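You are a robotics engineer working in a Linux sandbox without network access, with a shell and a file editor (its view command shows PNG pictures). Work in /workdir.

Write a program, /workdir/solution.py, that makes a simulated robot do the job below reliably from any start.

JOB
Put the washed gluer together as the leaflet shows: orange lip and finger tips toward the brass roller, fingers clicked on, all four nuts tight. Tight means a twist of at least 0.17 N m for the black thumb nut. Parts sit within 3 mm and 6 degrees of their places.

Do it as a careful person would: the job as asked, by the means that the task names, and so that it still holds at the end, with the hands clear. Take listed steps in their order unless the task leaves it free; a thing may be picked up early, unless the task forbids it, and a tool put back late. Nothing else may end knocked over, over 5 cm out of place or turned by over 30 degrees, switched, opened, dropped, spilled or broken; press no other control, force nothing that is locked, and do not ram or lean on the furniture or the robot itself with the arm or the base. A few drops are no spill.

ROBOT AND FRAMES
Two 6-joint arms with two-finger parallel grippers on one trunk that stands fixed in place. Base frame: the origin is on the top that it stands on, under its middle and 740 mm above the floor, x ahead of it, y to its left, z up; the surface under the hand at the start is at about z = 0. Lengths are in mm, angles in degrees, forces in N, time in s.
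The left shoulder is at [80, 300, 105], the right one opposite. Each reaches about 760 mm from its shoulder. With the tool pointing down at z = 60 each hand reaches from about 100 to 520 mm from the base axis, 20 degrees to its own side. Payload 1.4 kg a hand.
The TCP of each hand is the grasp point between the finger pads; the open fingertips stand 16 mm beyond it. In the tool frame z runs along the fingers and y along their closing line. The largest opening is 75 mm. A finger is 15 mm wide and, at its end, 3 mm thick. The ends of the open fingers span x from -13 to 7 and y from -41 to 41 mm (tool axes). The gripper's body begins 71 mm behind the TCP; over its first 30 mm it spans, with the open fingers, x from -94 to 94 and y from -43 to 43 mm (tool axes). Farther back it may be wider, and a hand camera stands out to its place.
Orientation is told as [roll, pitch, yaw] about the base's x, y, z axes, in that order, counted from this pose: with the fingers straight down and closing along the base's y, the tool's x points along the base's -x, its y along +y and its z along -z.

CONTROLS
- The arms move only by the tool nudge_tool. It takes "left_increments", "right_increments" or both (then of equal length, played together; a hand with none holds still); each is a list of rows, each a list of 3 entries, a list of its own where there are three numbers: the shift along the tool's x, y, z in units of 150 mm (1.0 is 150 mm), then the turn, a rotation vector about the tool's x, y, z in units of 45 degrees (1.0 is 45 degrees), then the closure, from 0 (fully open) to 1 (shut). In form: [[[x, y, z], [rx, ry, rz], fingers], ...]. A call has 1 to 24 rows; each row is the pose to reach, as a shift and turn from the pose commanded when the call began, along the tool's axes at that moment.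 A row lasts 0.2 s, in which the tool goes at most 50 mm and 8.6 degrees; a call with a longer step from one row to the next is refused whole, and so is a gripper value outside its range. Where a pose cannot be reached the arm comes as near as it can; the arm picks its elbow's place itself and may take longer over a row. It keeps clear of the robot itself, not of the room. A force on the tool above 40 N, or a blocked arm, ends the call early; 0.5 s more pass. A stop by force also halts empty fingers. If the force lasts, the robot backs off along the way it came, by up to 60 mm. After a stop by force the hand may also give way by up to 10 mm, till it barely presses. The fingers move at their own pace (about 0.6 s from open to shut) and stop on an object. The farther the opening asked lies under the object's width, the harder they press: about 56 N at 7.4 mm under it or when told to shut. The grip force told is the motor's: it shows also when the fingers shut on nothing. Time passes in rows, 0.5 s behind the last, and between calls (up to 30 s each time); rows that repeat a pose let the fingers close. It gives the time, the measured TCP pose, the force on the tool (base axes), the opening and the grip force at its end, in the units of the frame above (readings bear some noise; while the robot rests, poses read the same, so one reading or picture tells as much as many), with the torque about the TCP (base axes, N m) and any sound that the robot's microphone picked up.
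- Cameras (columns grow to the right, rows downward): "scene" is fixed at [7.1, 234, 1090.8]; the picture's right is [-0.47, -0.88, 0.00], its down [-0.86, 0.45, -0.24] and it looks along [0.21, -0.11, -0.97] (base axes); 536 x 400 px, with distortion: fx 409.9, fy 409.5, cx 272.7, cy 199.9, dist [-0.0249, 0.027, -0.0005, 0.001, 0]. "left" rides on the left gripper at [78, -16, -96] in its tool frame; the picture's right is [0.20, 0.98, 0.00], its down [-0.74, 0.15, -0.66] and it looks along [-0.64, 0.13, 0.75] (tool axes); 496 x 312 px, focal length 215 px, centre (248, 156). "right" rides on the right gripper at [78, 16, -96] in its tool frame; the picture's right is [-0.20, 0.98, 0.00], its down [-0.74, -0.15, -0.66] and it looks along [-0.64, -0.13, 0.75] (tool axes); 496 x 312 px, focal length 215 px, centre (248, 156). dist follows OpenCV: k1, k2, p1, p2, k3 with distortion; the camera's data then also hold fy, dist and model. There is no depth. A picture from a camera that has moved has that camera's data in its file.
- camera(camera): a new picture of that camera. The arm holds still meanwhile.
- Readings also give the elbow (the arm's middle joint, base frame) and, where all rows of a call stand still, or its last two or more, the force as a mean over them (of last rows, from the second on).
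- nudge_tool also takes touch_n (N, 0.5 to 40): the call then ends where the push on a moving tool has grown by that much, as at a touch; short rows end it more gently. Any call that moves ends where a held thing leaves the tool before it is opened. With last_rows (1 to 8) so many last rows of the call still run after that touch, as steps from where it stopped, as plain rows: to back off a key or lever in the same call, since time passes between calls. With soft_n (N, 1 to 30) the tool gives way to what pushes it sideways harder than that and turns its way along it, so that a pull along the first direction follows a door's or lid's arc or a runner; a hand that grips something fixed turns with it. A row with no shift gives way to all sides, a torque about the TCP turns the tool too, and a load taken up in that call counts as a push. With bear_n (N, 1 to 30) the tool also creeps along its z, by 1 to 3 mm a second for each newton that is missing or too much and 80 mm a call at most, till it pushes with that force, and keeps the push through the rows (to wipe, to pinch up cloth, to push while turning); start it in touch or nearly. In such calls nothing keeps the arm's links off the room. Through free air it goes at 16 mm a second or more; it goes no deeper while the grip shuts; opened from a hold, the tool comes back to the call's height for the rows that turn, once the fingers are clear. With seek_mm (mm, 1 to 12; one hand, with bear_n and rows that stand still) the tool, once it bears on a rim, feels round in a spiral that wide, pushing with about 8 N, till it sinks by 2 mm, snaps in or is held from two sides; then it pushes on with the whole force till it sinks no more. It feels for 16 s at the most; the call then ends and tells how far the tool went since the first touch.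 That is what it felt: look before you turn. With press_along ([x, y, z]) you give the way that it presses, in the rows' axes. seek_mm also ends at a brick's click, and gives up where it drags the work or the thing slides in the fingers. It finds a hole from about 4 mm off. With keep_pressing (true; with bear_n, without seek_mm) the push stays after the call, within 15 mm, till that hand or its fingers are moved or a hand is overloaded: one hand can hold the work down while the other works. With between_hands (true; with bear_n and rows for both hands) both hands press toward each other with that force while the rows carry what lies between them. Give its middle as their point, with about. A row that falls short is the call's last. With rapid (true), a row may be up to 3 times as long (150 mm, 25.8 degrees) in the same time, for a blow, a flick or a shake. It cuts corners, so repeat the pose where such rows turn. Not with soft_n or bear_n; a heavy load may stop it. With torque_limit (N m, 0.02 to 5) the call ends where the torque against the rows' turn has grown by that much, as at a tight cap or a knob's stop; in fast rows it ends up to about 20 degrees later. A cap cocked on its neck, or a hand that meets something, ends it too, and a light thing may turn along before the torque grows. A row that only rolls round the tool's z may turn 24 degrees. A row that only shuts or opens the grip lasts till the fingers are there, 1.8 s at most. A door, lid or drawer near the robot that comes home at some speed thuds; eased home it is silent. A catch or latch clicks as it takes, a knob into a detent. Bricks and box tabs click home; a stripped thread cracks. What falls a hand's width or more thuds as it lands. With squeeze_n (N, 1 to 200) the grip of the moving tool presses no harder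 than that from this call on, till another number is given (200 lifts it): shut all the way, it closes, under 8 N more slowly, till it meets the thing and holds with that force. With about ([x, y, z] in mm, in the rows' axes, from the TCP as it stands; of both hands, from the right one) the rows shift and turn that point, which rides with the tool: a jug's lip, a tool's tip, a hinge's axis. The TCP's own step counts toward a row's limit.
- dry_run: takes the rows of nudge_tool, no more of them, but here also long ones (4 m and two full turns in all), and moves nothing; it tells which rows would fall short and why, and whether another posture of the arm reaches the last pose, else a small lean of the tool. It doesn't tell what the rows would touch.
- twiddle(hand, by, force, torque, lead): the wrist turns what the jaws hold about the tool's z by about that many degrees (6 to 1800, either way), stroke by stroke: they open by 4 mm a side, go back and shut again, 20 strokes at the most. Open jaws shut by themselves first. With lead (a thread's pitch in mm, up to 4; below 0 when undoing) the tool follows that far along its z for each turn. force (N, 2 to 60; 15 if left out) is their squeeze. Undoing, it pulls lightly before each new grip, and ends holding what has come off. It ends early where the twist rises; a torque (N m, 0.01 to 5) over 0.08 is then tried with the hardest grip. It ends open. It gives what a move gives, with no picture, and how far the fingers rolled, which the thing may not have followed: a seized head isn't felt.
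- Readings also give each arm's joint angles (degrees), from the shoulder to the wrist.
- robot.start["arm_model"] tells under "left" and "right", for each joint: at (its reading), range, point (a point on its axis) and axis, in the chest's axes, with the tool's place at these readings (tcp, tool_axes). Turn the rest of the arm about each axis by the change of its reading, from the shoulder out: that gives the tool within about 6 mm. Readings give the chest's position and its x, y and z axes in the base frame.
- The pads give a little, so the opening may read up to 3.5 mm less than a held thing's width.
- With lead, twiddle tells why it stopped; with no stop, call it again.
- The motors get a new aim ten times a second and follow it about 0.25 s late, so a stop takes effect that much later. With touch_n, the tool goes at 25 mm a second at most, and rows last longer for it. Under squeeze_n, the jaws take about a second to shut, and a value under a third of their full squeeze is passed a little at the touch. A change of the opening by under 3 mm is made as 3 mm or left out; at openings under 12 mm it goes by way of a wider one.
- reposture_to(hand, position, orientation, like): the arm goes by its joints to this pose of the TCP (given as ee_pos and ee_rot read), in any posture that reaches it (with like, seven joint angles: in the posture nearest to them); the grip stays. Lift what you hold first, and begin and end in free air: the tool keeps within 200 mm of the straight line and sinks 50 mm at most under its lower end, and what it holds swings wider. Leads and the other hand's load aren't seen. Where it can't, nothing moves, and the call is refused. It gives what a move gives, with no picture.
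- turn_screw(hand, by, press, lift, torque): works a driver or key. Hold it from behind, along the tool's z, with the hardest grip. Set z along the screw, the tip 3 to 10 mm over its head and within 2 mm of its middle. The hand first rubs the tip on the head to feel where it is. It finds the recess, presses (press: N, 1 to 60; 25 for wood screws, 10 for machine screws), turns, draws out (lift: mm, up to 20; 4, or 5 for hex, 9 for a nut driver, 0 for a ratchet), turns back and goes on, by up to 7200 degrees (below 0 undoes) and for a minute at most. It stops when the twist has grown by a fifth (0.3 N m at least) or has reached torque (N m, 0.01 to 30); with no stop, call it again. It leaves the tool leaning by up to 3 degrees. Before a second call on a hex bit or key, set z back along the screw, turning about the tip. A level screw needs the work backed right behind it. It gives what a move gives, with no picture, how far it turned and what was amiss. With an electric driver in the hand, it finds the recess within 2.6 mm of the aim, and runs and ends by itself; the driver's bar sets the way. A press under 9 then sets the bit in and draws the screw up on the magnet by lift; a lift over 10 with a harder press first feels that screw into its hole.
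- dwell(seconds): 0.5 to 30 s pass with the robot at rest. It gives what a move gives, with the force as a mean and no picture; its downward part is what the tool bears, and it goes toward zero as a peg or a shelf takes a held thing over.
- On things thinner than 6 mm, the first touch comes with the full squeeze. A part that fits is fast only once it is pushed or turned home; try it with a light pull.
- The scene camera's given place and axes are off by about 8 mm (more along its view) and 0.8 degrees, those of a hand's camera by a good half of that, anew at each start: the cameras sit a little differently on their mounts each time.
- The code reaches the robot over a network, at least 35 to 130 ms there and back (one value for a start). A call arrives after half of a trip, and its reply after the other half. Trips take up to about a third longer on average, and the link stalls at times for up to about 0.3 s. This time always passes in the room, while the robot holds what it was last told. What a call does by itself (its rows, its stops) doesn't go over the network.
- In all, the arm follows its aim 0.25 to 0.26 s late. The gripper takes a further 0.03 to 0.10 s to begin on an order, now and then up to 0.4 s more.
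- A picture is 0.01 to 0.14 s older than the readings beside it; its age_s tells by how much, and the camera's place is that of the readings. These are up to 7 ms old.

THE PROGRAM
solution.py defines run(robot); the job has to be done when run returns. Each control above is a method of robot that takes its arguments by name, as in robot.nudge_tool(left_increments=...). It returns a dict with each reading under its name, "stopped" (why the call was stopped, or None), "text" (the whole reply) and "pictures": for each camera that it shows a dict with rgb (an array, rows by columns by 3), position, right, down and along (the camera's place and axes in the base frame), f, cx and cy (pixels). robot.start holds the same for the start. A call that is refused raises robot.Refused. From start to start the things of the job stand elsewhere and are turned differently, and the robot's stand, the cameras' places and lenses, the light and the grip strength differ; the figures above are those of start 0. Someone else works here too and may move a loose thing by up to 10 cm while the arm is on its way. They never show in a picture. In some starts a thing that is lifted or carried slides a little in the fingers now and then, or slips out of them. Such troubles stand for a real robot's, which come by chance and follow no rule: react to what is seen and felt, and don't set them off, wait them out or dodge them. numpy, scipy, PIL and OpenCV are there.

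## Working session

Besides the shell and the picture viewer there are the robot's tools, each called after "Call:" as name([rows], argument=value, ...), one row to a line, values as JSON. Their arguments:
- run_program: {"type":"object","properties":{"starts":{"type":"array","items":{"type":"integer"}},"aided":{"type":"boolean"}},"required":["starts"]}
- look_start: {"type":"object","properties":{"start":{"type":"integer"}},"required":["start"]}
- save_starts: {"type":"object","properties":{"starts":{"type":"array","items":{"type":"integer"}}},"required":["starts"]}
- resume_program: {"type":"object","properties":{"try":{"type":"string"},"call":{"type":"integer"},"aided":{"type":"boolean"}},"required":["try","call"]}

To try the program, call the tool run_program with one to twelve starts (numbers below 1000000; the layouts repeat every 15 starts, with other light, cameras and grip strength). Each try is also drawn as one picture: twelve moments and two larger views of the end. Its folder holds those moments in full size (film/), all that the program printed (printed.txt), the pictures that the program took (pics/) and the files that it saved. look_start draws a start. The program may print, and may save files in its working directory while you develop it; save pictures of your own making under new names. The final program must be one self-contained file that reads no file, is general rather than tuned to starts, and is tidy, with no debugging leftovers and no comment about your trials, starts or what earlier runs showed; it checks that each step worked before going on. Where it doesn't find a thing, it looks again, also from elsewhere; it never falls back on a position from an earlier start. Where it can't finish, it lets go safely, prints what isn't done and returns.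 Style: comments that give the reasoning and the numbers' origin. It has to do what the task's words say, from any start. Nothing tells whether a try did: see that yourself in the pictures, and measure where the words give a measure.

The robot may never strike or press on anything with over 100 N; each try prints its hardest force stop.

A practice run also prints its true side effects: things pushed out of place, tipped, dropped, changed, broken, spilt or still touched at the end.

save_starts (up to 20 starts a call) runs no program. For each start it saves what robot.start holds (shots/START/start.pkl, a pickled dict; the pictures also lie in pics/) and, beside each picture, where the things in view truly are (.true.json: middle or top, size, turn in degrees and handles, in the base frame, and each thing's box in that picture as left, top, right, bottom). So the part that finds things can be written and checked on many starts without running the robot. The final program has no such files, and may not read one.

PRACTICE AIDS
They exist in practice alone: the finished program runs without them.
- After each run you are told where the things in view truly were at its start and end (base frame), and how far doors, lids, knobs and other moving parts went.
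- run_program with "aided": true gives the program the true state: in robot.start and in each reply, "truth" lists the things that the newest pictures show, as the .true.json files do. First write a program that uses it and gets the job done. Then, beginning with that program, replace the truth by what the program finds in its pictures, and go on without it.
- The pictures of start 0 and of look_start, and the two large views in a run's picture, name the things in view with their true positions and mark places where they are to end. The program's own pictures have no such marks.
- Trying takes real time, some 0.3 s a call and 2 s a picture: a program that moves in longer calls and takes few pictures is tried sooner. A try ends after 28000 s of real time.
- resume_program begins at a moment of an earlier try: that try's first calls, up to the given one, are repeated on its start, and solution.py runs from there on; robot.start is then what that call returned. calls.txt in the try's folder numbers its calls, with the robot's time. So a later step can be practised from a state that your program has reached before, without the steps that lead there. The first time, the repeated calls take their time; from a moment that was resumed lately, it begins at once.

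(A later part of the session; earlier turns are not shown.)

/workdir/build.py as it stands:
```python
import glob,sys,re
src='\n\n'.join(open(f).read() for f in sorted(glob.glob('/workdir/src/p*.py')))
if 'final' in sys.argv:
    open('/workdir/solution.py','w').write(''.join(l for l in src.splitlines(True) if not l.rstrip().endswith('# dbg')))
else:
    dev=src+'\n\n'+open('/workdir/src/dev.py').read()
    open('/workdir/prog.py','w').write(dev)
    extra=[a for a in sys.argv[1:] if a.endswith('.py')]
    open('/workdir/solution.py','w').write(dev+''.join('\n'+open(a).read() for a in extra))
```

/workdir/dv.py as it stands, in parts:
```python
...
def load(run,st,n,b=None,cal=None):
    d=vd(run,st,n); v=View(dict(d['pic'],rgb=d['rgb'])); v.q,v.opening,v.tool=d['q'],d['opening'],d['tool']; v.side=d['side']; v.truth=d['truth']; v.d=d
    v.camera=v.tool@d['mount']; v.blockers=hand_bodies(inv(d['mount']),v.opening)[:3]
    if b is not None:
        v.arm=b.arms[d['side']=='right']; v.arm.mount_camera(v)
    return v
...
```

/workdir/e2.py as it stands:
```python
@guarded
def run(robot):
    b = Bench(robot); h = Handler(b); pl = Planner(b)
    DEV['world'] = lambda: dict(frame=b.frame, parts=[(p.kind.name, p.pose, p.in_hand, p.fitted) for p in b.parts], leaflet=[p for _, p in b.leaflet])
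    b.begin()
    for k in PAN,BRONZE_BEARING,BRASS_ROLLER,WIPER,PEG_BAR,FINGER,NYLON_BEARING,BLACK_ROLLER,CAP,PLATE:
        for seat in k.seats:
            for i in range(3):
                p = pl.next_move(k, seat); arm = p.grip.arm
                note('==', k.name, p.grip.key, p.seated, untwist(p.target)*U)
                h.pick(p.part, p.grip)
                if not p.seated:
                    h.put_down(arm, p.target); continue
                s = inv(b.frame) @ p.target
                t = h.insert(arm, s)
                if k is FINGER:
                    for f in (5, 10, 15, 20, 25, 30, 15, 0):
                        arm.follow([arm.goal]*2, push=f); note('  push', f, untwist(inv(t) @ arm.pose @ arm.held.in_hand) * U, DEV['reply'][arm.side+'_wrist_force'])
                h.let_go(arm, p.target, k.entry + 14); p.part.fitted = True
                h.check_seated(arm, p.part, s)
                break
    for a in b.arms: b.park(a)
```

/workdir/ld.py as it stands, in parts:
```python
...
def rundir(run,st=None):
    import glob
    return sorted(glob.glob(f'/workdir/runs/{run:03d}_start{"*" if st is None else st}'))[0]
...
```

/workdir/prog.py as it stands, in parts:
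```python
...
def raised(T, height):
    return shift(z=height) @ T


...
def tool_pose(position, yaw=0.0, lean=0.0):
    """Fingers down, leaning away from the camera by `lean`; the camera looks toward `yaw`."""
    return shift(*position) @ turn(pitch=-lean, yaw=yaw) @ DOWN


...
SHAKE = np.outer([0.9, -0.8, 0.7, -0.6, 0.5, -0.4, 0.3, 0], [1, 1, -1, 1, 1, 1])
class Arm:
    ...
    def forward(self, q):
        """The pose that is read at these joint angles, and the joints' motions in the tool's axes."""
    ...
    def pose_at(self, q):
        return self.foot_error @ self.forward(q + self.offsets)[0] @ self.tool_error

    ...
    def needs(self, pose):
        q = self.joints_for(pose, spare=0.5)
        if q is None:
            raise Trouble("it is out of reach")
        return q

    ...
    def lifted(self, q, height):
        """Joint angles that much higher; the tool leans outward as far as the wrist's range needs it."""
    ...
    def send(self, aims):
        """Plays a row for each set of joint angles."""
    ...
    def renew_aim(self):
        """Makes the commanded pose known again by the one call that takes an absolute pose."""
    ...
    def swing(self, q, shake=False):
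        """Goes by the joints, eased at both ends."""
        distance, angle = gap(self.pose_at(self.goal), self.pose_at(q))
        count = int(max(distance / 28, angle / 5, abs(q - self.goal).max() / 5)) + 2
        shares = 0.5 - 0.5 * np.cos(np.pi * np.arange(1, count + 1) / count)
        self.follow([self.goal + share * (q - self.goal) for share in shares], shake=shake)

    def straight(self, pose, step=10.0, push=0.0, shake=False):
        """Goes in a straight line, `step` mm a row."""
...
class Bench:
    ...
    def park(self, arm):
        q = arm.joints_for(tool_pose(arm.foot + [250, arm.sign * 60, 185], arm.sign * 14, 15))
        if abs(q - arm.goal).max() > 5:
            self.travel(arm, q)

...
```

Call:
run_program(starts=[17,19])

```text
start 17: the program ran to its end; ended at 487 s after 308 calls; force stops 0; side effects: gluer wet is still touched; picture: runs/014_start17/film.png
truly, at the start (base frame, mm): bronze bearing middle [150.0, 425.0, 15.0], turned -115.0 degrees; nylon bearing middle [207.0, -353.0, 16.0], turned -62.0 degrees; bronze bearing middle [344.0, 494.0, 15.0], turned -79.0 degrees; nylon bearing middle [385.0, -317.0, 16.0], turned -52.0 degrees; red cheek cap middle [312.0, -396.0, 5.0], turned -91.0 degrees; steel glue pan middle [239.0, 284.0, 12.0], turned -95.0 degrees; brass glue roller middle [324.0, 315.0, 25.0], turned -90.0 degrees; black rubber roller middle [396.0, 315.0, 25.0], turned -90.0 degrees; orange wiper bar middle [315.0, -179.0, 8.0], turned -91.0 degrees; peg bar middle [372.0, -180.0, 11.0], turned -94.0 degrees; steel feed plate middle [222.0, -163.0, 17.0], turned -96.0 degrees; black thumb nut middle [146.0, 26.0, 7.0], turned -83.0 degrees; black thumb nut middle [222.0, 115.0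, 7.0], turned -98.0 degrees; black thumb nut middle [194.0, 42.0, 7.0], turned -95.0 degrees; black thumb nut middle [167.0, -49.0, 7.0], turned -99.0 degrees; brass stripper finger middle [418.0, -109.0, 7.0], turned -9.0 degrees
truly, at the end (base frame, mm): bronze bearing middle [355.0, -30.0, 41.0], turned -90.0 degrees; nylon bearing middle [207.0, -353.0, 16.0], turned -62.0 degrees; red cheek cap middle [234.0, 459.0, 5.0], turned -62.0 degrees; bronze bearing middle [355.0, 150.0, 41.0], turned -90.0 degrees; nylon bearing middle [385.0, -317.0, 16.0], turned -52.0 degrees; red cheek cap middle [312.0, -396.0, 5.0], turned -91.0 degrees; steel glue pan middle [355.0, 61.0, 26.0], turned 90.0 degrees; brass glue roller middle [324.0, 316.0, 70.0], turned -90.0 degrees; black rubber roller middle [396.0, 315.0, 25.0], turned -90.0 degrees; orange wiper bar middle [315.0, -179.0, 8.0], turned -91.0 degrees; peg bar middle [372.0, -180.0, 11.0], turned -94.0 degrees; steel feed plate middle [222.0, -163.0, 17.0], turned -96.0 degrees; black thumb nut middle [146.0, 26.0, 7.0], turned -83.0 degrees; black thumb nut middle [222.0, 115.0, 7.0], turned -98.0 degrees; black thumb nut middle [194.0, 42.0, 7.0], turned -95.0 degrees; black thumb nut middle [167.0, -49.0, 7.0], turned -99.0 degrees
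CRASH <run_path>.Trouble: there is no free way

start 19: the program ran to its end; ended at 155 s after 119 calls; force stops 0; side effects: none; picture: runs/014_start19/film.png
truly, at the start (base frame, mm): nylon bearing middle [379.0, -282.0, 16.0], turned -79.0 degrees; red cheek cap middle [294.0, 482.0, 5.0], turned -75.0 degrees; bronze bearing middle [211.0, 504.0, 15.0], turned -67.0 degrees; nylon bearing middle [485.0, -356.0, 16.0], turned -68.0 degrees; red cheek cap middle [283.0, -390.0, 5.0], turned -108.0 degrees; steel glue pan middle [213.0, 280.0, 12.0], turned -98.0 degrees; brass glue roller middle [324.0, 315.0, 25.0], turned -90.0 degrees; black rubber roller middle [396.0, 315.0, 25.0], turned -90.0 degrees; orange wiper bar middle [291.0, -208.0, 8.0], turned -91.0 degrees; peg bar middle [453.0, -208.0, 11.0], turned -92.0 degrees; steel feed plate middle [106.0, -103.0, 7.0], turned -85.0 degrees; black thumb nut middle [166.0, 96.0, 7.0], turned -105.0 degrees; black thumb nut middle [224.0, 163.0, 7.0], turned -93.0 degrees; black thumb nut middle [186.0, 45.0, 7.0], turned -118.0 degrees; black thumb nut middle [214.0, -57.0, 7.0], turned -74.0 degrees; brass stripper finger middle [476.0, 19.0, 7.0], turned 17.0 degrees
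truly, at the end (base frame, mm): nylon bearing middle [379.0, -282.0, 16.0], turned -79.0 degrees; red cheek cap middle [294.0, 482.0, 5.0], turned -75.0 degrees; bronze bearing middle [211.0, 504.0, 15.0], turned -67.0 degrees; nylon bearing middle [485.0, -356.0, 16.0], turned -68.0 degrees; red cheek cap middle [283.0, -390.0, 5.0], turned -108.0 degrees; steel glue pan middle [256.0, 269.0, 12.0], turned -96.0 degrees; brass glue roller middle [324.0, 315.0, 25.0], turned -90.0 degrees; black rubber roller middle [396.0, 315.0, 25.0], turned -90.0 degrees; orange wiper bar middle [291.0, -208.0, 8.0], turned -91.0 degrees; peg bar middle [453.0, -208.0, 11.0], turned -92.0 degrees; steel feed plate middle [106.0, -103.0, 7.0], turned -85.0 degrees; black thumb nut middle [166.0, 96.0, 7.0], turned -105.0 degrees; black thumb nut middle [224.0, 163.0, 7.0], turned -93.0 degrees; black thumb nut middle [186.0, 45.0, 7.0], turned -118.0 degrees; black thumb nut middle [214.0, -57.0, 7.0], turned -74.0 degrees; brass stripper finger middle [476.0, 19.0, 7.0], turned 17.0 degrees
CRASH <run_path>.Trouble: stopped in row 4 (left hand): the held thing left the tool; the commanded pose is now the measured one
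```

```bash
cd /workdir && sed -n '/==/,$p' runs/014_start17/notes.txt | grep -v -E "^ |^Trace" | sed -E 's/ +/ /g; s/(\.[0-9])[0-9]/\1/g' | awk '/settle/{print substr($0,1,48); next}{print substr($0,1,130)}' | head -150; echo; sed -n '/==/,$p' runs/014_start19/notes.txt | sed -E 's/ +/ /g' | cut -c1-150 | head -30
```

```text
[106 p33] == glue pan ('left', (-37, 0, 15), 180, 7) True [353.4 56.5 14.1 0. 0. -0.9]
[111 p34] lying 0.8 0.8 221 [-2.5 -1.6 0.3 -0.1 -0.0 0.3]
[112 p34] settle [-0.7 0.3 -0.8] [ 0.2 -0.1 -0.1
[113 p34] settle [-0.7 0.0 -0. ] [-0.0 0.0 -0.0 
[114 p34] settle [0.5 0.0 0.5] [-0.0 0.1 0.0 0.0
[115 p34] settle [ 0.1 -0.2 -0.7] [-0.2 -0.2 -0.
[116 p34] settle [ 0.0 0.5 -0.4] [ 0.1 0.0 -0.1 
[117 p35] lying 0.6 0.6 262 [-0.9 -0.7 -0.2 -0.1 0.0 0.5]
[118 p35] at grasp [-0.5 0.1 0.5]
[119 p35] closed 2.4 [-0.4 0.4 0.2] 51.9
[120 p35] settle [-0.4 0.1 -2.5] [ 0.0 -0.1 -0.5
[121 p35] settle [ 0.0 -0.0 0.9] [-0.0 -0.0 0.2 
[122 p35] settle [-0.3 0.7 0.6] [ 0.0 0.1 0.0 -0
[123 p35] settle [0.3 0.1 0.1] [-0.0 -0.2 0.2 -0
[123 p35] lifted 1.5 2.4
[124 p36] held 0.6 201 [0.0 0.4 0.3 0.4 0.0 0.0]
[130 p36] settle [ 0.4 1.4 -0.9] [ 0.0 -0.0 -0.2
[131 p36] settle [-0.2 -0.4 -0.3] [-0.0 0.0 -0.1
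[132 p37] held 0.7 202 [ 0.2 -0.2 0.3 -0.1 -0.4 0.5]
[132 p37] frame 0.9 181 [-1.0 0.1 -0.0 -0.2 -0.2 -0.1]
[132 p37] line up [-0.7 0.2 -0.9 -0.3 -0.0 -0.8]
[133 p37] settle [-0.3 -1.0 -0.1] [-0.1 -0.1 0.1
[134 p37] settle [-1.4 -0.4 -0.3] [-0.2 0.2 -0.3
[135 p37] settle [-0.0 -0.0 0.2] [ 0.0 -0.0 0.0 
[136 p38] held 0.7 199 [ 0.1 -0.1 0.0 -0.1 -0.2 0.1]
[136 p38] frame 0.9 234 [-0.2 0.5 -0.0 -0.4 -0.0 -0.2]
[136 p38] line up [-0.9 -0.1 -0.0 -0.2 0.2 -0.4]
[137 p38] settle [ 1.0 0.6 -0.4] [ 0.2 -0.1 0.1 
[138 p38] settle [ 0.6 0.3 -0.7] [ 0.1 -0.2 0.1 
[139 p38] settle [-0.1 -1.0 -0.2] [-0.1 -0.2 0.3
[140 p38] settle [ 0.0 -0.4 0.7 ] [-0.1 -0.0 0.1
[141 p38] settle [-1.7 -1.3 -0.3] [-0.3 0.0 -0.2
[142 p38] sink -4 [ 1.9 -1.3 0.1 -0.3 -0.4 -0.1]
[144 p38] released [-0.2 -0. 0.2]
[146 p39] frame 0.8 226 [-0.0 0.7 -0.6 -0.3 -0.1 -0.3]
[146 p39] seated 0.7 194 [-0.1 0.6 -0.5 0.3 1.3 0.1]
[146 p39] == bronze bearing ('left', (0, 0, 12), 0, 7) True [355.0 146.4 25.8 0. 0. -0.9]
[152 p40] lying 0.9 0.9 351 [ 2.1 -0.1 -0.5 0.1 -0.1 0.0]
[153 p40] settle [ 0.0 0.8 -0.2] [ 0.1 -0.1 0.1 
[154 p40] settle [-0.2 1.8 0.9] [ 0.3 -0.2 0.6 -
[155 p40] settle [-0.1 -0.9 -1.0] [-0.1 -0.0 -0.
[156 p40] settle [-0.4 0.1 -1.0] [ 0.1 -0. -0.2 
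[157 p40] settle [-0.7 0.0 -0.1] [ 0.1 0.0 -0.0 
[158 p41] lying 0.9 0.9 317 [ 0.9 -0.0 -0.4 -0.0 0.0 -0.1]
[159 p41] at grasp [-0.3 -0.4 0.4]
[160 p41] closed 18.6 [-0.7 -0.5 -0.1] 51.8
[161 p41] settle [-0.7 -0.6 -1.6] [-0.1 -0.1 -0.
[162 p41] settle [-0.5 0.5 -0.2 ] [ 0.1 0.0 -0.0
[163 p41] settle [ 1.3 -0.1 0.5] [-0.0 -0.0 0.1 
[164 p41] settle [-0.4 0.5 -0.2] [ 0.0 -0.2 0.2 
[165 p41] settle [ 0.1 -0.5 -1.4] [-0.1 0.0 -0.4
[165 p41] lifted 1.5 18.6
[166 p42] held 0.9 227 [-0.3 0.2 -0.3 -0.0 -0.0 0.1]
[171 p42] settle [-0.5 0.8 1.3] [ 0.1 0.2 -0.0 -
[172 p42] settle [-0.0 -0.3 0.1] [ 0.0 -0.0 0.0 
[173 p43] held 0.9 224 [-0.1 0.0 0.1 0.1 0.1 0.1 ]
[173 p43] frame 0.9 507 [-0. -0.1 -0.3 0.0 -0.1 0. ]
[173 p43] line up [-0.2 -0.1 -0.3 -0.2 0.3 -0.1]
[174 p43] settle [-0.8 -0.9 -1.0] [-0.2 0.1 -0.4
[175 p43] settle [0.1 0.4 1.0] [ 0.1 0.0 0.2 -0.
[176 p43] settle [-0.5 -0.0 1.1] [ 0. 0.0 0.1 -0
[177 p43] settle [-0.4 -0.4 -0.4 ] [-0.0 -0.1 0.
[178 p44] held 0.9 224 [ 0.1 -0.0 -0.0 0.1 0.0 0.1]
[178 p44] frame 0.9 484 [ 0.2 -0.4 -0.2 0.0 -0.1 0.0]
[178 p44] line up [-0.6 -0.0 -0.5 -0.1 0.3 -0.3 ]
[179 p44] settle [-0.0 -0.0 -0.4] [-0. 0.0 -0.1 
[180 p44] settle [ 0.7 0. -0.5] [ 0.0 -0.2 0.2 -
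[181 p44] settle [ 0.2 -0.2 0.5] [ 0.0 -0.1 0.2 
[182 p44] settle [ 0.0 -1.6 0.1] [-0.2 -0.2 0.3 
[183 p44] settle [ 0.4 0.6 -0.6] [ 0.0 -0.0 -0.0
[184 p44] sink 58 [ 1.2 -0.1 57.9 -0.1 -0.2 0.1 ]
[185 p44] held up 46 [ 1.7 0.4 47.5 -0. -0.1 -0.0]
[186 p44] sink 46 [ 1.4 0.2 46.1 -0.0 -0.3 -0.1 ]
[187 p44] sink 34 [ 1.6 -0.0 34.1 -0.1 -0.5 -0.1]
[188 p44] held up 22 [ 2. 0.3 24.0 -0.2 -0.7 -0.0]
[189 p44] sink 22 [ 1.9 -0.4 22.5 -0.0 -0.5 -0.1 ]
[190 p44] held up 10 [ 1.8 -0.2 11.6 0.1 -0.2 -0.0]
[191 p44] sink 10 [ 2.0 -0.3 10.5 -0.0 -0.5 0.2 ]
[192 p44] sink -4 [ 2.2 0.3 -1.1 0. -0.3 0.0]
[194 p44] released [0.6 0.8 0.3]
[196 p45] frame 0.9 556 [ 0.4 -0.4 -0.9 -0.1 -0.1 -0.0]
[196 p45] seated 0.9 196 [ 0.0 0.2 -0.3 0.3 -0.4 0.4]
[196 p45] == bronze bearing ('left', (0, 0, 12), 180, 14) True [351.9 -33.4 25.8 0. 0. 179.0]
[201 p46] lying 0.9 0.9 333 [-2.8 -1.3 -0.5 -0.0 0.0 -0.6]
[202 p46] settle [-0.1 0.1 -0.3] [ 0.1 0.0 -0.1 
[203 p47] lying 0.9 0.9 314 [-0.1 -0.5 -0.1 -0.0 0.0 0.1]
[204 p47] at grasp [ 0.2 -0.2 0.2]
[205 p47] closed 18.4 [-0.0 -0.0 0.3] 52.5
[206 p47] settle [-0.5 -0.9 -2.0] [ 0.0 -0.2 -0.
[207 p47] settle [0.5 0.9 1.4 ] [-0.0 0.3 0.1 0.
[208 p47] settle [-1.0 -0.5 -1.2] [ 0.2 0.0 -0.3
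[209 p47] settle [0.6 0.2 0.5] [-0.4 0.0 0.1 0.0
[210 p47] settle [0.5 0.5 0.1] [ 0.0 -0.3 0.2 -0
[210 p47] lifted 1.3 18.4
[211 p48] held 0.9 224 [ 0.1 0.2 -0.3 0.0 -0.2 0.0]
[217 p48] settle [0.8 1.4 1.1 ] [ 0.1 0.3 -0.2 0
[218 p48] settle [0.6 0.5 0.0] [ 0. -0.1 0.1 -0.
[219 p48] settle [-0.5 -0.2 1.0] [-0.0 0.2 -0.2 
[220 p48] settle [-0.0 0.0 -0.7] [ 0.0 -0.0 -0.1
[221 p48] settle [-0.2 0.8 -1.5] [ 0.1 -0.3 0.3 
[222 p49] held 0.9 223 [-0.2 0. 0.2 0.0 0.3 0.2]
[222 p49] frame 0.8 559 [ 0.1 0.8 -1.0 0.0 -0.3 -0.0]
[222 p49] line up [ 0.4 -0.1 -2.7 -0.3 -1.1 -0.2]
[223 p49] settle [ 0.6 -0.4 4.7] [ 0.0 0.1 0.8 -
[224 p49] settle [ 0.7 1.0 -2.1] [ 0.1 -0.1 -0.2
[225 p49] settle [-0.1 -0.3 -0.4] [-0.0 0.2 -0.4
[226 p50] held 0.9 221 [-0.0 -0.0 0.0 -0.0 -0.0 0.0]
[226 p50] frame 0.8 527 [-0.0 0.8 -0.0 -0.0 -0.2 -0.1]
[226 p50] line up [ 0.2 0.5 0.4 0.1 0.2 -0.0]
[227 p50] settle [-0.5 -0.3 -0.8] [-0.1 -0.0 -0.
[228 p50] settle [-1.0 -0.7 -0.9] [-0.2 0.2 -0.6
[229 p50] settle [ 0.3 -0.1 0.9] [ 0.0 0.0 0.1 -
[230 p50] settle [0.4 0.2 0.1] [ 0.0 -0.1 0.2 -0
[231 p51] held 0.9 222 [ 0.0 -0.0 -0.1 -0. 0.0 0.0]
[231 p51] frame 0.9 528 [ 0.1 0.5 -0.4 -0.0 -0.2 -0.1]
[231 p51] line up [-0.0 0.3 -0.1 0.0 -0.3 -0.0]
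[232 p51] settle [ 0.3 -0.0 -1.1] [ 0.0 -0.2 0.2
[233 p51] settle [-0.4 -1.1 -0.0] [-0.0 -0.1 0.2
[234 p51] settle [0.2 0.8 0.3] [ 0.0 0.0 -0.0 -0
[235 p51] settle [-0.5 0.1 -0.9 ] [-0.1 0.1 -0.4
[236 p51] settle [-0.1 1.4 -0.7 ] [ 0.0 0.2 -0.6
[237 p51] sink 58 [-0.8 0.3 58.8 0.1 0.0 -0.1]
[238 p51] sink 46 [-1.2 0.1 46.6 0.0 -0.0 -0.0]
[239 p51] held up 34 [-2.0 -0.3 36.1 0.1 0.0 0.0]
[240 p51] sink 34 [-1.0 0.6 36.7 0.2 0.1 0.1]
[241 p51] settle [ 0.4 -0.1 0.8] [ 0.1 -0.1 0.3 
[242 p51] settle [-0.0 -1.0 0.2] [-0.0 -0.0 0.2 
[243 p51] settle [ 0.3 -0.2 1.5] [ 0. 0. 0.3 -0.
[244 p51] settle [-0.5 0.1 -0.4] [-0.0 0.2 -0.5 
[245 p51] settle [-0.4 -0.2 0.0] [-0.0 -0.0 0.0 
[246 p52] held 0.9 222 [ 0.0 -0.0 -0.0 -0.1 -0.1 -0.0]
[246 p52] frame 0.8 534 [ 0.5 -0.0 -0.8 -0.0 -0.2 -0.0]
[246 p52] line up [ 0.2 0.1 -0.5 -0.0 -0.1 0.1]
[247 p52] settle [ 0.2 -0.4 0.9] [ 0.0 -0.3 0.7 
[248 p52] settle [-1.0 0.1 -0.8] [-0.1 0.1 -0.4 
[249 p52] settle [ 1.0 -0.0 0.5] [ 0.1 -0.3 0.7 
[250 p52] settle [-0.0 -0.8 0.0] [-0.0 -0.1 0.2 
[251 p52] settle [-0.7 0.3 -2.9] [-0.0 -0.0 -0.6
[252 p52] sink 58 [-0.4 0.1 59.3 -0.0 0.0 0.1]
[253 p52] held up 46 [-1.6 -0.0 49.5 0.1 0.4 0.2]
[254 p52] sink 46 [-1.4 -0.1 46.2 0. 0.4 -0.0]
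[255 p52] held up 34 [-1.3 0.7 35.6 0. 0.4 -0.1]
[256 p52] sink 34 [-2.2 -0.1 38.8 0.2 0.3 0.2 ]
[257 p52] settle [1.6 1.2 0.3] [ 0.2 0.1 -0.1 0.
[258 p52] settle [-0.4 -0.3 2.3] [-0.0 0.1 0.3 -
[259 p52] settle [-0.9 -0.4 0.1] [-0.2 0.1 -0.1 
[260 p52] settle [ 0.0 -1.3 -0.2 ] [-0. -0.2 0.4
[261 p52] settle [ 0.3 0.2 -1.4] [ 0.0 -0.1 -0.0
[262 p53] held 0.9 222 [ 0. -0.0 -0.0 0.0 0.0 -0.0]
[262 p53] frame 0.9 529 [ 0.2 0.1 -0.4 0.0 -0.1 -0.1]

[104 p32] == glue pan ('left', (-37, 0, 15), 180, 7) True [350.22 62.4 14.1 0. 0. 0.62]
[109 p33] lying 0.78 0.78 231 [-0.19 0.72 -0.21 -0.02 -0.04 1.62]
[110 p33] settle [ 0.01 -0. -0.52] [-0.18 -0.17 0.01 0. -0.21 -0.28] 0.00 [0. 0. 0. 0. 0. 0.]
[111 p34] lying 0.63 0.63 259 [-0.09 -0.2 0.03 -0.04 -0.02 -0.09]
[112 p34] at grasp [ 0.01 0.67 -0.15]
[113 p34] closed 2.30 [-0.18 0.58 -0.61] 51.00
[114 p34] settle [ 0.55 0.56 -2.04] [-0.11 -0.44 -0.19 0.42 -0.26 -0.01] 0.00 [0. 0. 0. 0. 0. 0.]
[115 p34] settle [-0.71 0.02 0.18] [ 0.03 0.12 -0.05 -0.08 0.07 0.24] 2.07 [-0.06 -0.15 0.07 -0.02 -0.02 0.03]
[116 p34] settle [-0.17 -0.38 0.31] [ 0.1 0.24 -0.08 -0.02 0.17 -0.08] 1.88 [-0.06 -0.13 0.04 -0.02 -0.01 0.09]
[116 p34] lifted 1.88 2.30
[117 p35] held 0.74 199 [-0.01 -0.32 0.3 0.13 0.19 0. ]
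[119 p35] STOP left stopped in row 4 (left hand): the held thing left the tool; the commanded pose is now the measured one []
[119 p35] CRASH Traceback (most recent call last):
 File "solution.py", line 1578, in run
 try: f(Spy(robot))
 ~^^^^^^^^^^^^
 File "solution.py", line 1597, in run
 t = h.insert(arm, s)
 File "solution.py", line 1530, in insert
 self.bench.travel(arm, arm.needs(raised(self.bench.frame @ seat, entry + 14) @ inv(part.in_hand)))
 ~~~~~~~~~~~~~~~~~^^^^^^^^^^^^^^^^^^^^^^^^^^^^^^^^^^^^^^^^^^^^^^^^^^^^^^^^^^^^^^^^^^^^^^^^^^^^^^^^^
 File "solution.py", line 1126, in travel
 arm.swing(over[0])
 ~~~~~~~~~^^^^^^^^^
 File "solution.py", line 779, in swing
 self.follow([self.goal + share * (q - self.goal) for share in shares], shake=shake)
 ~~~~~~~~~~~^^^^^^^^^^^^^^^^^^^^^^^^^^^^^^^^^^^^^^^^^^^^^^^^^^^^^^^^^^^^^^^^^^^^^^^^
 File "solution.py", line 772, in follow
 self.send(aims + list(self.aim_for(self.goal, push) + SHAKE) if shake else aims)
 ~~~~~~~~~^^^^^^^^^^^^^^^^^^^^^^^^^^^^^^^^^^^^^^^^^^^^^^^^^^^^^^^^^^^^^^^^^^^^^^^
```

```bash
cd /workdir
cat > e3.py <<'E'
@guarded
def run(robot):
    b = Bench(robot); out = []
    for a in b.arms: a.swing(a.lifted(a.goal, 70)); a.renew_aim()
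    b.park(b.arms[1]); a = b.arms[0]; rng = np.random.default_rng(1)
    SG = np.array([1, 1, -1, 1, 1, 1])
    def dec(a0, a1, n, rep=1): return np.repeat(np.outer(np.linspace(a0, a1, n) * (-1) ** np.arange(n), SG), rep, 0)
    shakes = dict(old=SHAKE, long=np.r_[dec(1.2, .2, 20), np.zeros((1, 6))], slow=np.r_[dec(.7, .15, 11, 2), np.zeros((1, 6))], mid=np.r_[dec(.8, .3, 16), np.zeros((1, 6))])
    for pose in (tool_pose((350, -30, 170), 0, 24), tool_pose((340, 150, 160), 0, 12)):
        q0 = a.needs(pose); a.swing(q0); q1 = a.needs(raised(pose, -8)); J = a.forward(q0)[1]
        for r in range(8):
            for name, s in shakes.items():
                a.send([q0 + rng.normal(size=6) * .5] + list(q0 + s)); out.append((name, q0, a.q, a.pose[:3, 3] - a.pose_at(q0)[:3, 3]))
                if name == 'old': a.goal = q0; a.straight(raised(pose, -8), step=3); tag = 'lead'
                else:
                    amp = dict(long=.35, slow=.5, mid=.7)[name]; tag = f'dith{amp}'
                    a.send(list(np.linspace(q0, q1, 12) + dec(amp, amp, 12)) + [q1 + amp / 2 * SG, q1])
                out.append((tag, q1, a.q, a.pose[:3, 3] - a.pose_at(q1)[:3, 3]))
    pickle.dump(out, open('out.pkl', 'wb'))
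E
python3 build.py e3.py
```

```text
(no output)
```

Call:
run_program(starts=[17,19])

```text
start 17: the program ran to its end; ended at 465 s after 136 calls; force stops 0; side effects: none; picture: runs/015_start17/film.png
truly, at the start (base frame, mm): bronze bearing middle [150.0, 425.0, 15.0], turned -115.0 degrees; nylon bearing middle [207.0, -353.0, 16.0], turned -62.0 degrees; bronze bearing middle [344.0, 494.0, 15.0], turned -79.0 degrees; nylon bearing middle [385.0, -317.0, 16.0], turned -52.0 degrees; red cheek cap middle [312.0, -396.0, 5.0], turned -91.0 degrees; steel glue pan middle [239.0, 284.0, 12.0], turned -95.0 degrees; brass glue roller middle [324.0, 315.0, 25.0], turned -90.0 degrees; black rubber roller middle [396.0, 315.0, 25.0], turned -90.0 degrees; orange wiper bar middle [315.0, -179.0, 8.0], turned -91.0 degrees; peg bar middle [372.0, -180.0, 11.0], turned -94.0 degrees; steel feed plate middle [222.0, -163.0, 17.0], turned -96.0 degrees; black thumb nut middle [146.0, 26.0, 7.0], turned -83.0 degrees; black thumb nut middle [222.0, 115.0, 7.0], turned -98.0 degrees; black thumb nut middle [194.0, 42.0, 7.0], turned -95.0 degrees; black thumb nut middle [167.0, -49.0, 7.0], turned -99.0 degrees; brass stripper finger middle [418.0, -109.0, 7.0], turned -9.0 degrees
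truly, at the end (base frame, mm): nylon bearing middle [207.0, -353.0, 16.0], turned -62.0 degrees; red cheek cap middle [234.0, 459.0, 5.0], turned -62.0 degrees; bronze bearing middle [344.0, 494.0, 15.0], turned -79.0 degrees; nylon bearing middle [385.0, -317.0, 16.0], turned -52.0 degrees; red cheek cap middle [312.0, -396.0, 5.0], turned -91.0 degrees; steel glue pan middle [239.0, 284.0, 12.0], turned -95.0 degrees; brass glue roller middle [324.0, 315.0, 25.0], turned -90.0 degrees; black rubber roller middle [396.0, 315.0, 25.0], turned -90.0 degrees; orange wiper bar middle [315.0, -179.0, 8.0], turned -91.0 degrees; peg bar middle [372.0, -180.0, 11.0], turned -94.0 degrees; steel feed plate middle [222.0, -163.0, 17.0], turned -96.0 degrees; black thumb nut middle [146.0, 26.0, 7.0], turned -83.0 degrees; black thumb nut middle [222.0, 115.0, 7.0], turned -98.0 degrees; black thumb nut middle [194.0, 42.0, 7.0], turned -95.0 degrees; black thumb nut middle [167.0, -49.0, 7.0], turned -99.0 degrees; brass stripper finger middle [418.0, -109.0, 7.0], turned -9.0 degrees

start 19: the program ran to its end; ended at 469 s after 136 calls; force stops 0; side effects: none; picture: runs/015_start19/film.png
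truly, at the start (base frame, mm): nylon bearing middle [379.0, -282.0, 16.0], turned -79.0 degrees; red cheek cap middle [294.0, 482.0, 5.0], turned -75.0 degrees; bronze bearing middle [211.0, 504.0, 15.0], turned -67.0 degrees; nylon bearing middle [485.0, -356.0, 16.0], turned -68.0 degrees; red cheek cap middle [283.0, -390.0, 5.0], turned -108.0 degrees; steel glue pan middle [213.0, 280.0, 12.0], turned -98.0 degrees; brass glue roller middle [324.0, 315.0, 25.0], turned -90.0 degrees; black rubber roller middle [396.0, 315.0, 25.0], turned -90.0 degrees; orange wiper bar middle [291.0, -208.0, 8.0], turned -91.0 degrees; peg bar middle [453.0, -208.0, 11.0], turned -92.0 degrees; steel feed plate middle [106.0, -103.0, 7.0], turned -85.0 degrees; black thumb nut middle [166.0, 96.0, 7.0], turned -105.0 degrees; black thumb nut middle [224.0, 163.0, 7.0], turned -93.0 degrees; black thumb nut middle [186.0, 45.0, 7.0], turned -118.0 degrees; black thumb nut middle [214.0, -57.0, 7.0], turned -74.0 degrees; brass stripper finger middle [476.0, 19.0, 7.0], turned 17.0 degrees
truly, at the end (base frame, mm): nylon bearing middle [379.0, -282.0, 16.0], turned -79.0 degrees; red cheek cap middle [294.0, 482.0, 5.0], turned -75.0 degrees; bronze bearing middle [211.0, 504.0, 15.0], turned -67.0 degrees; nylon bearing middle [485.0, -356.0, 16.0], turned -68.0 degrees; red cheek cap middle [283.0, -390.0, 5.0], turned -108.0 degrees; steel glue pan middle [213.0, 280.0, 12.0], turned -98.0 degrees; brass glue roller middle [324.0, 315.0, 25.0], turned -90.0 degrees; black rubber roller middle [396.0, 315.0, 25.0], turned -90.0 degrees; orange wiper bar middle [291.0, -208.0, 8.0], turned -91.0 degrees; peg bar middle [453.0, -208.0, 11.0], turned -92.0 degrees; steel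 feed plate middle [106.0, -103.0, 7.0], turned -85.0 degrees; black thumb nut middle [166.0, 96.0, 7.0], turned -105.0 degrees; black thumb nut middle [224.0, 163.0, 7.0], turned -93.0 degrees; black thumb nut middle [186.0, 45.0, 7.0], turned -118.0 degrees; black thumb nut middle [214.0, -57.0, 7.0], turned -74.0 degrees; brass stripper finger middle [476.0, 19.0, 7.0], turned 17.0 degrees
```

```bash
cd /workdir && cat > t15.py <<'E'
from dv import *
import sys
for st in (17,19):
    o=pickle.load(open(ld.rundir(int(sys.argv[1]),st)+'/out.pkl','rb')); h=len(o)//2
    for part in (o[:h],o[h:]):
        for n in dict.fromkeys(x[0] for x in part):
            e=np.array([x[2]-x[1] for x in part if x[0]==n]); p=np.array([x[3] for x in part if x[0]==n])
            f=lambda v,k:' '.join(f'{x*k:.0f}' for x in v)
            print(st,n,'| q mean',f(e.mean(0),100),'| sd',f(e.std(0),100),'| xyz mean',f(p.mean(0),10),'sd',f(p.std(0),10))
E
python3 t15.py 15
```

```text
17 old | q mean 1 4 -7 12 -6 4 | sd 6 14 32 22 9 8 | xyz mean -4 0 -1 sd 6 3 6
17 lead | q mean 4 19 11 5 -6 5 | sd 11 22 38 28 12 7 | xyz mean -6 -1 -20 sd 6 4 2
17 long | q mean 3 -0 9 -8 -7 -2 | sd 8 19 31 16 9 10 | xyz mean -3 -3 -4 sd 6 5 10
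17 dith0.35 | q mean 4 20 8 15 -4 -2 | sd 5 20 38 23 7 11 | xyz mean -8 2 -20 sd 4 3 9
17 slow | q mean 2 1 20 -8 -1 -3 | sd 6 10 20 11 8 11 | xyz mean -2 1 -10 sd 3 4 6
17 dith0.5 | q mean 0 10 0 13 -6 3 | sd 6 22 38 25 8 6 | xyz mean -4 2 -9 sd 4 4 8
17 mid | q mean 4 -4 21 -7 -6 -5 | sd 8 13 15 8 10 9 | xyz mean -6 -0 -7 sd 5 4 7
17 dith0.7 | q mean -3 8 -2 6 -7 1 | sd 12 28 51 31 15 11 | xyz mean -1 1 -6 sd 7 5 10
17 old | q mean 0 -4 14 -7 3 3 | sd 13 15 22 15 9 16 | xyz mean -2 2 -4 sd 7 7 5
17 lead | q mean -3 9 -5 23 1 1 | sd 12 12 24 18 9 16 | xyz mean -5 5 -3 sd 5 6 9
17 long | q mean 1 -10 18 -2 7 7 | sd 9 5 9 8 7 11 | xyz mean -5 4 -3 sd 3 4 3
17 dith0.35 | q mean -2 7 -4 24 0 8 | sd 9 11 23 20 9 10 | xyz mean -7 4 -2 sd 3 3 7
17 slow | q mean -2 -8 15 3 2 -0 | sd 8 8 12 14 10 14 | xyz mean -6 5 -2 sd 5 3 3
17 dith0.5 | q mean -2 -5 3 9 -1 11 | sd 12 6 13 18 8 9 | xyz mean -5 2 1 sd 5 6 5
17 mid | q mean -8 -0 1 8 -2 -1 | sd 6 10 13 10 10 7 | xyz mean -2 5 -1 sd 3 3 2
17 dith0.7 | q mean 4 -9 13 4 17 12 | sd 12 10 16 13 10 12 | xyz mean -5 5 -2 sd 3 6 4
19 old | q mean -1 -6 -7 2 6 9 | sd 6 23 49 29 10 9 | xyz mean 2 1 8 sd 5 3 9
19 lead | q mean -4 39 -16 27 3 5 | sd 7 12 14 15 10 9 | xyz mean 1 5 -22 sd 5 2 5
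19 long | q mean -4 -6 14 -3 1 3 | sd 5 15 21 14 5 12 | xyz mean 1 5 -2 sd 4 4 9
19 dith0.35 | q mean -2 26 8 19 -2 -0 | sd 7 14 20 13 8 10 | xyz mean -4 7 -24 sd 3 3 6
19 slow | q mean 5 9 14 -2 2 6 | sd 7 15 36 23 12 8 | xyz mean -4 -1 -13 sd 3 3 12
19 dith0.5 | q mean -2 10 25 -4 6 -0 | sd 6 12 27 17 9 10 | xyz mean -0 6 -19 sd 3 4 11
19 mid | q mean -3 -1 -9 6 2 2 | sd 5 14 23 9 4 8 | xyz mean 2 2 5 sd 3 4 17
19 dith0.7 | q mean -3 7 -8 13 5 9 | sd 7 20 38 31 12 9 | xyz mean 1 4 -2 sd 5 3 7
19 old | q mean -2 4 2 -3 1 10 | sd 10 12 15 10 11 13 | xyz mean 1 -0 -3 sd 4 5 5
19 lead | q mean 0 13 -4 23 2 11 | sd 8 9 8 12 7 9 | xyz mean -6 3 -5 sd 4 5 5
19 long | q mean -4 -8 11 -6 8 0 | sd 9 8 7 5 5 9 | xyz mean 0 5 -1 sd 2 6 4
19 dith0.35 | q mean -2 -1 -1 19 2 -0 | sd 9 10 13 11 7 7 | xyz mean -6 5 1 sd 3 6 3
19 slow | q mean 1 -12 19 -11 4 3 | sd 4 11 13 16 14 11 | xyz mean -3 2 -2 sd 3 4 5
19 dith0.5 | q mean -3 -8 2 7 -1 5 | sd 4 7 8 14 11 13 | xyz mean -3 3 3 sd 6 4 2
19 mid | q mean -2 -3 6 5 5 3 | sd 7 12 17 14 5 13 | xyz mean -3 4 -1 sd 3 4 3
19 dith0.7 | q mean -1 -7 11 2 12 5 | sd 12 12 12 8 12 11 | xyz mean -3 6 -1 sd 4 4 4
```

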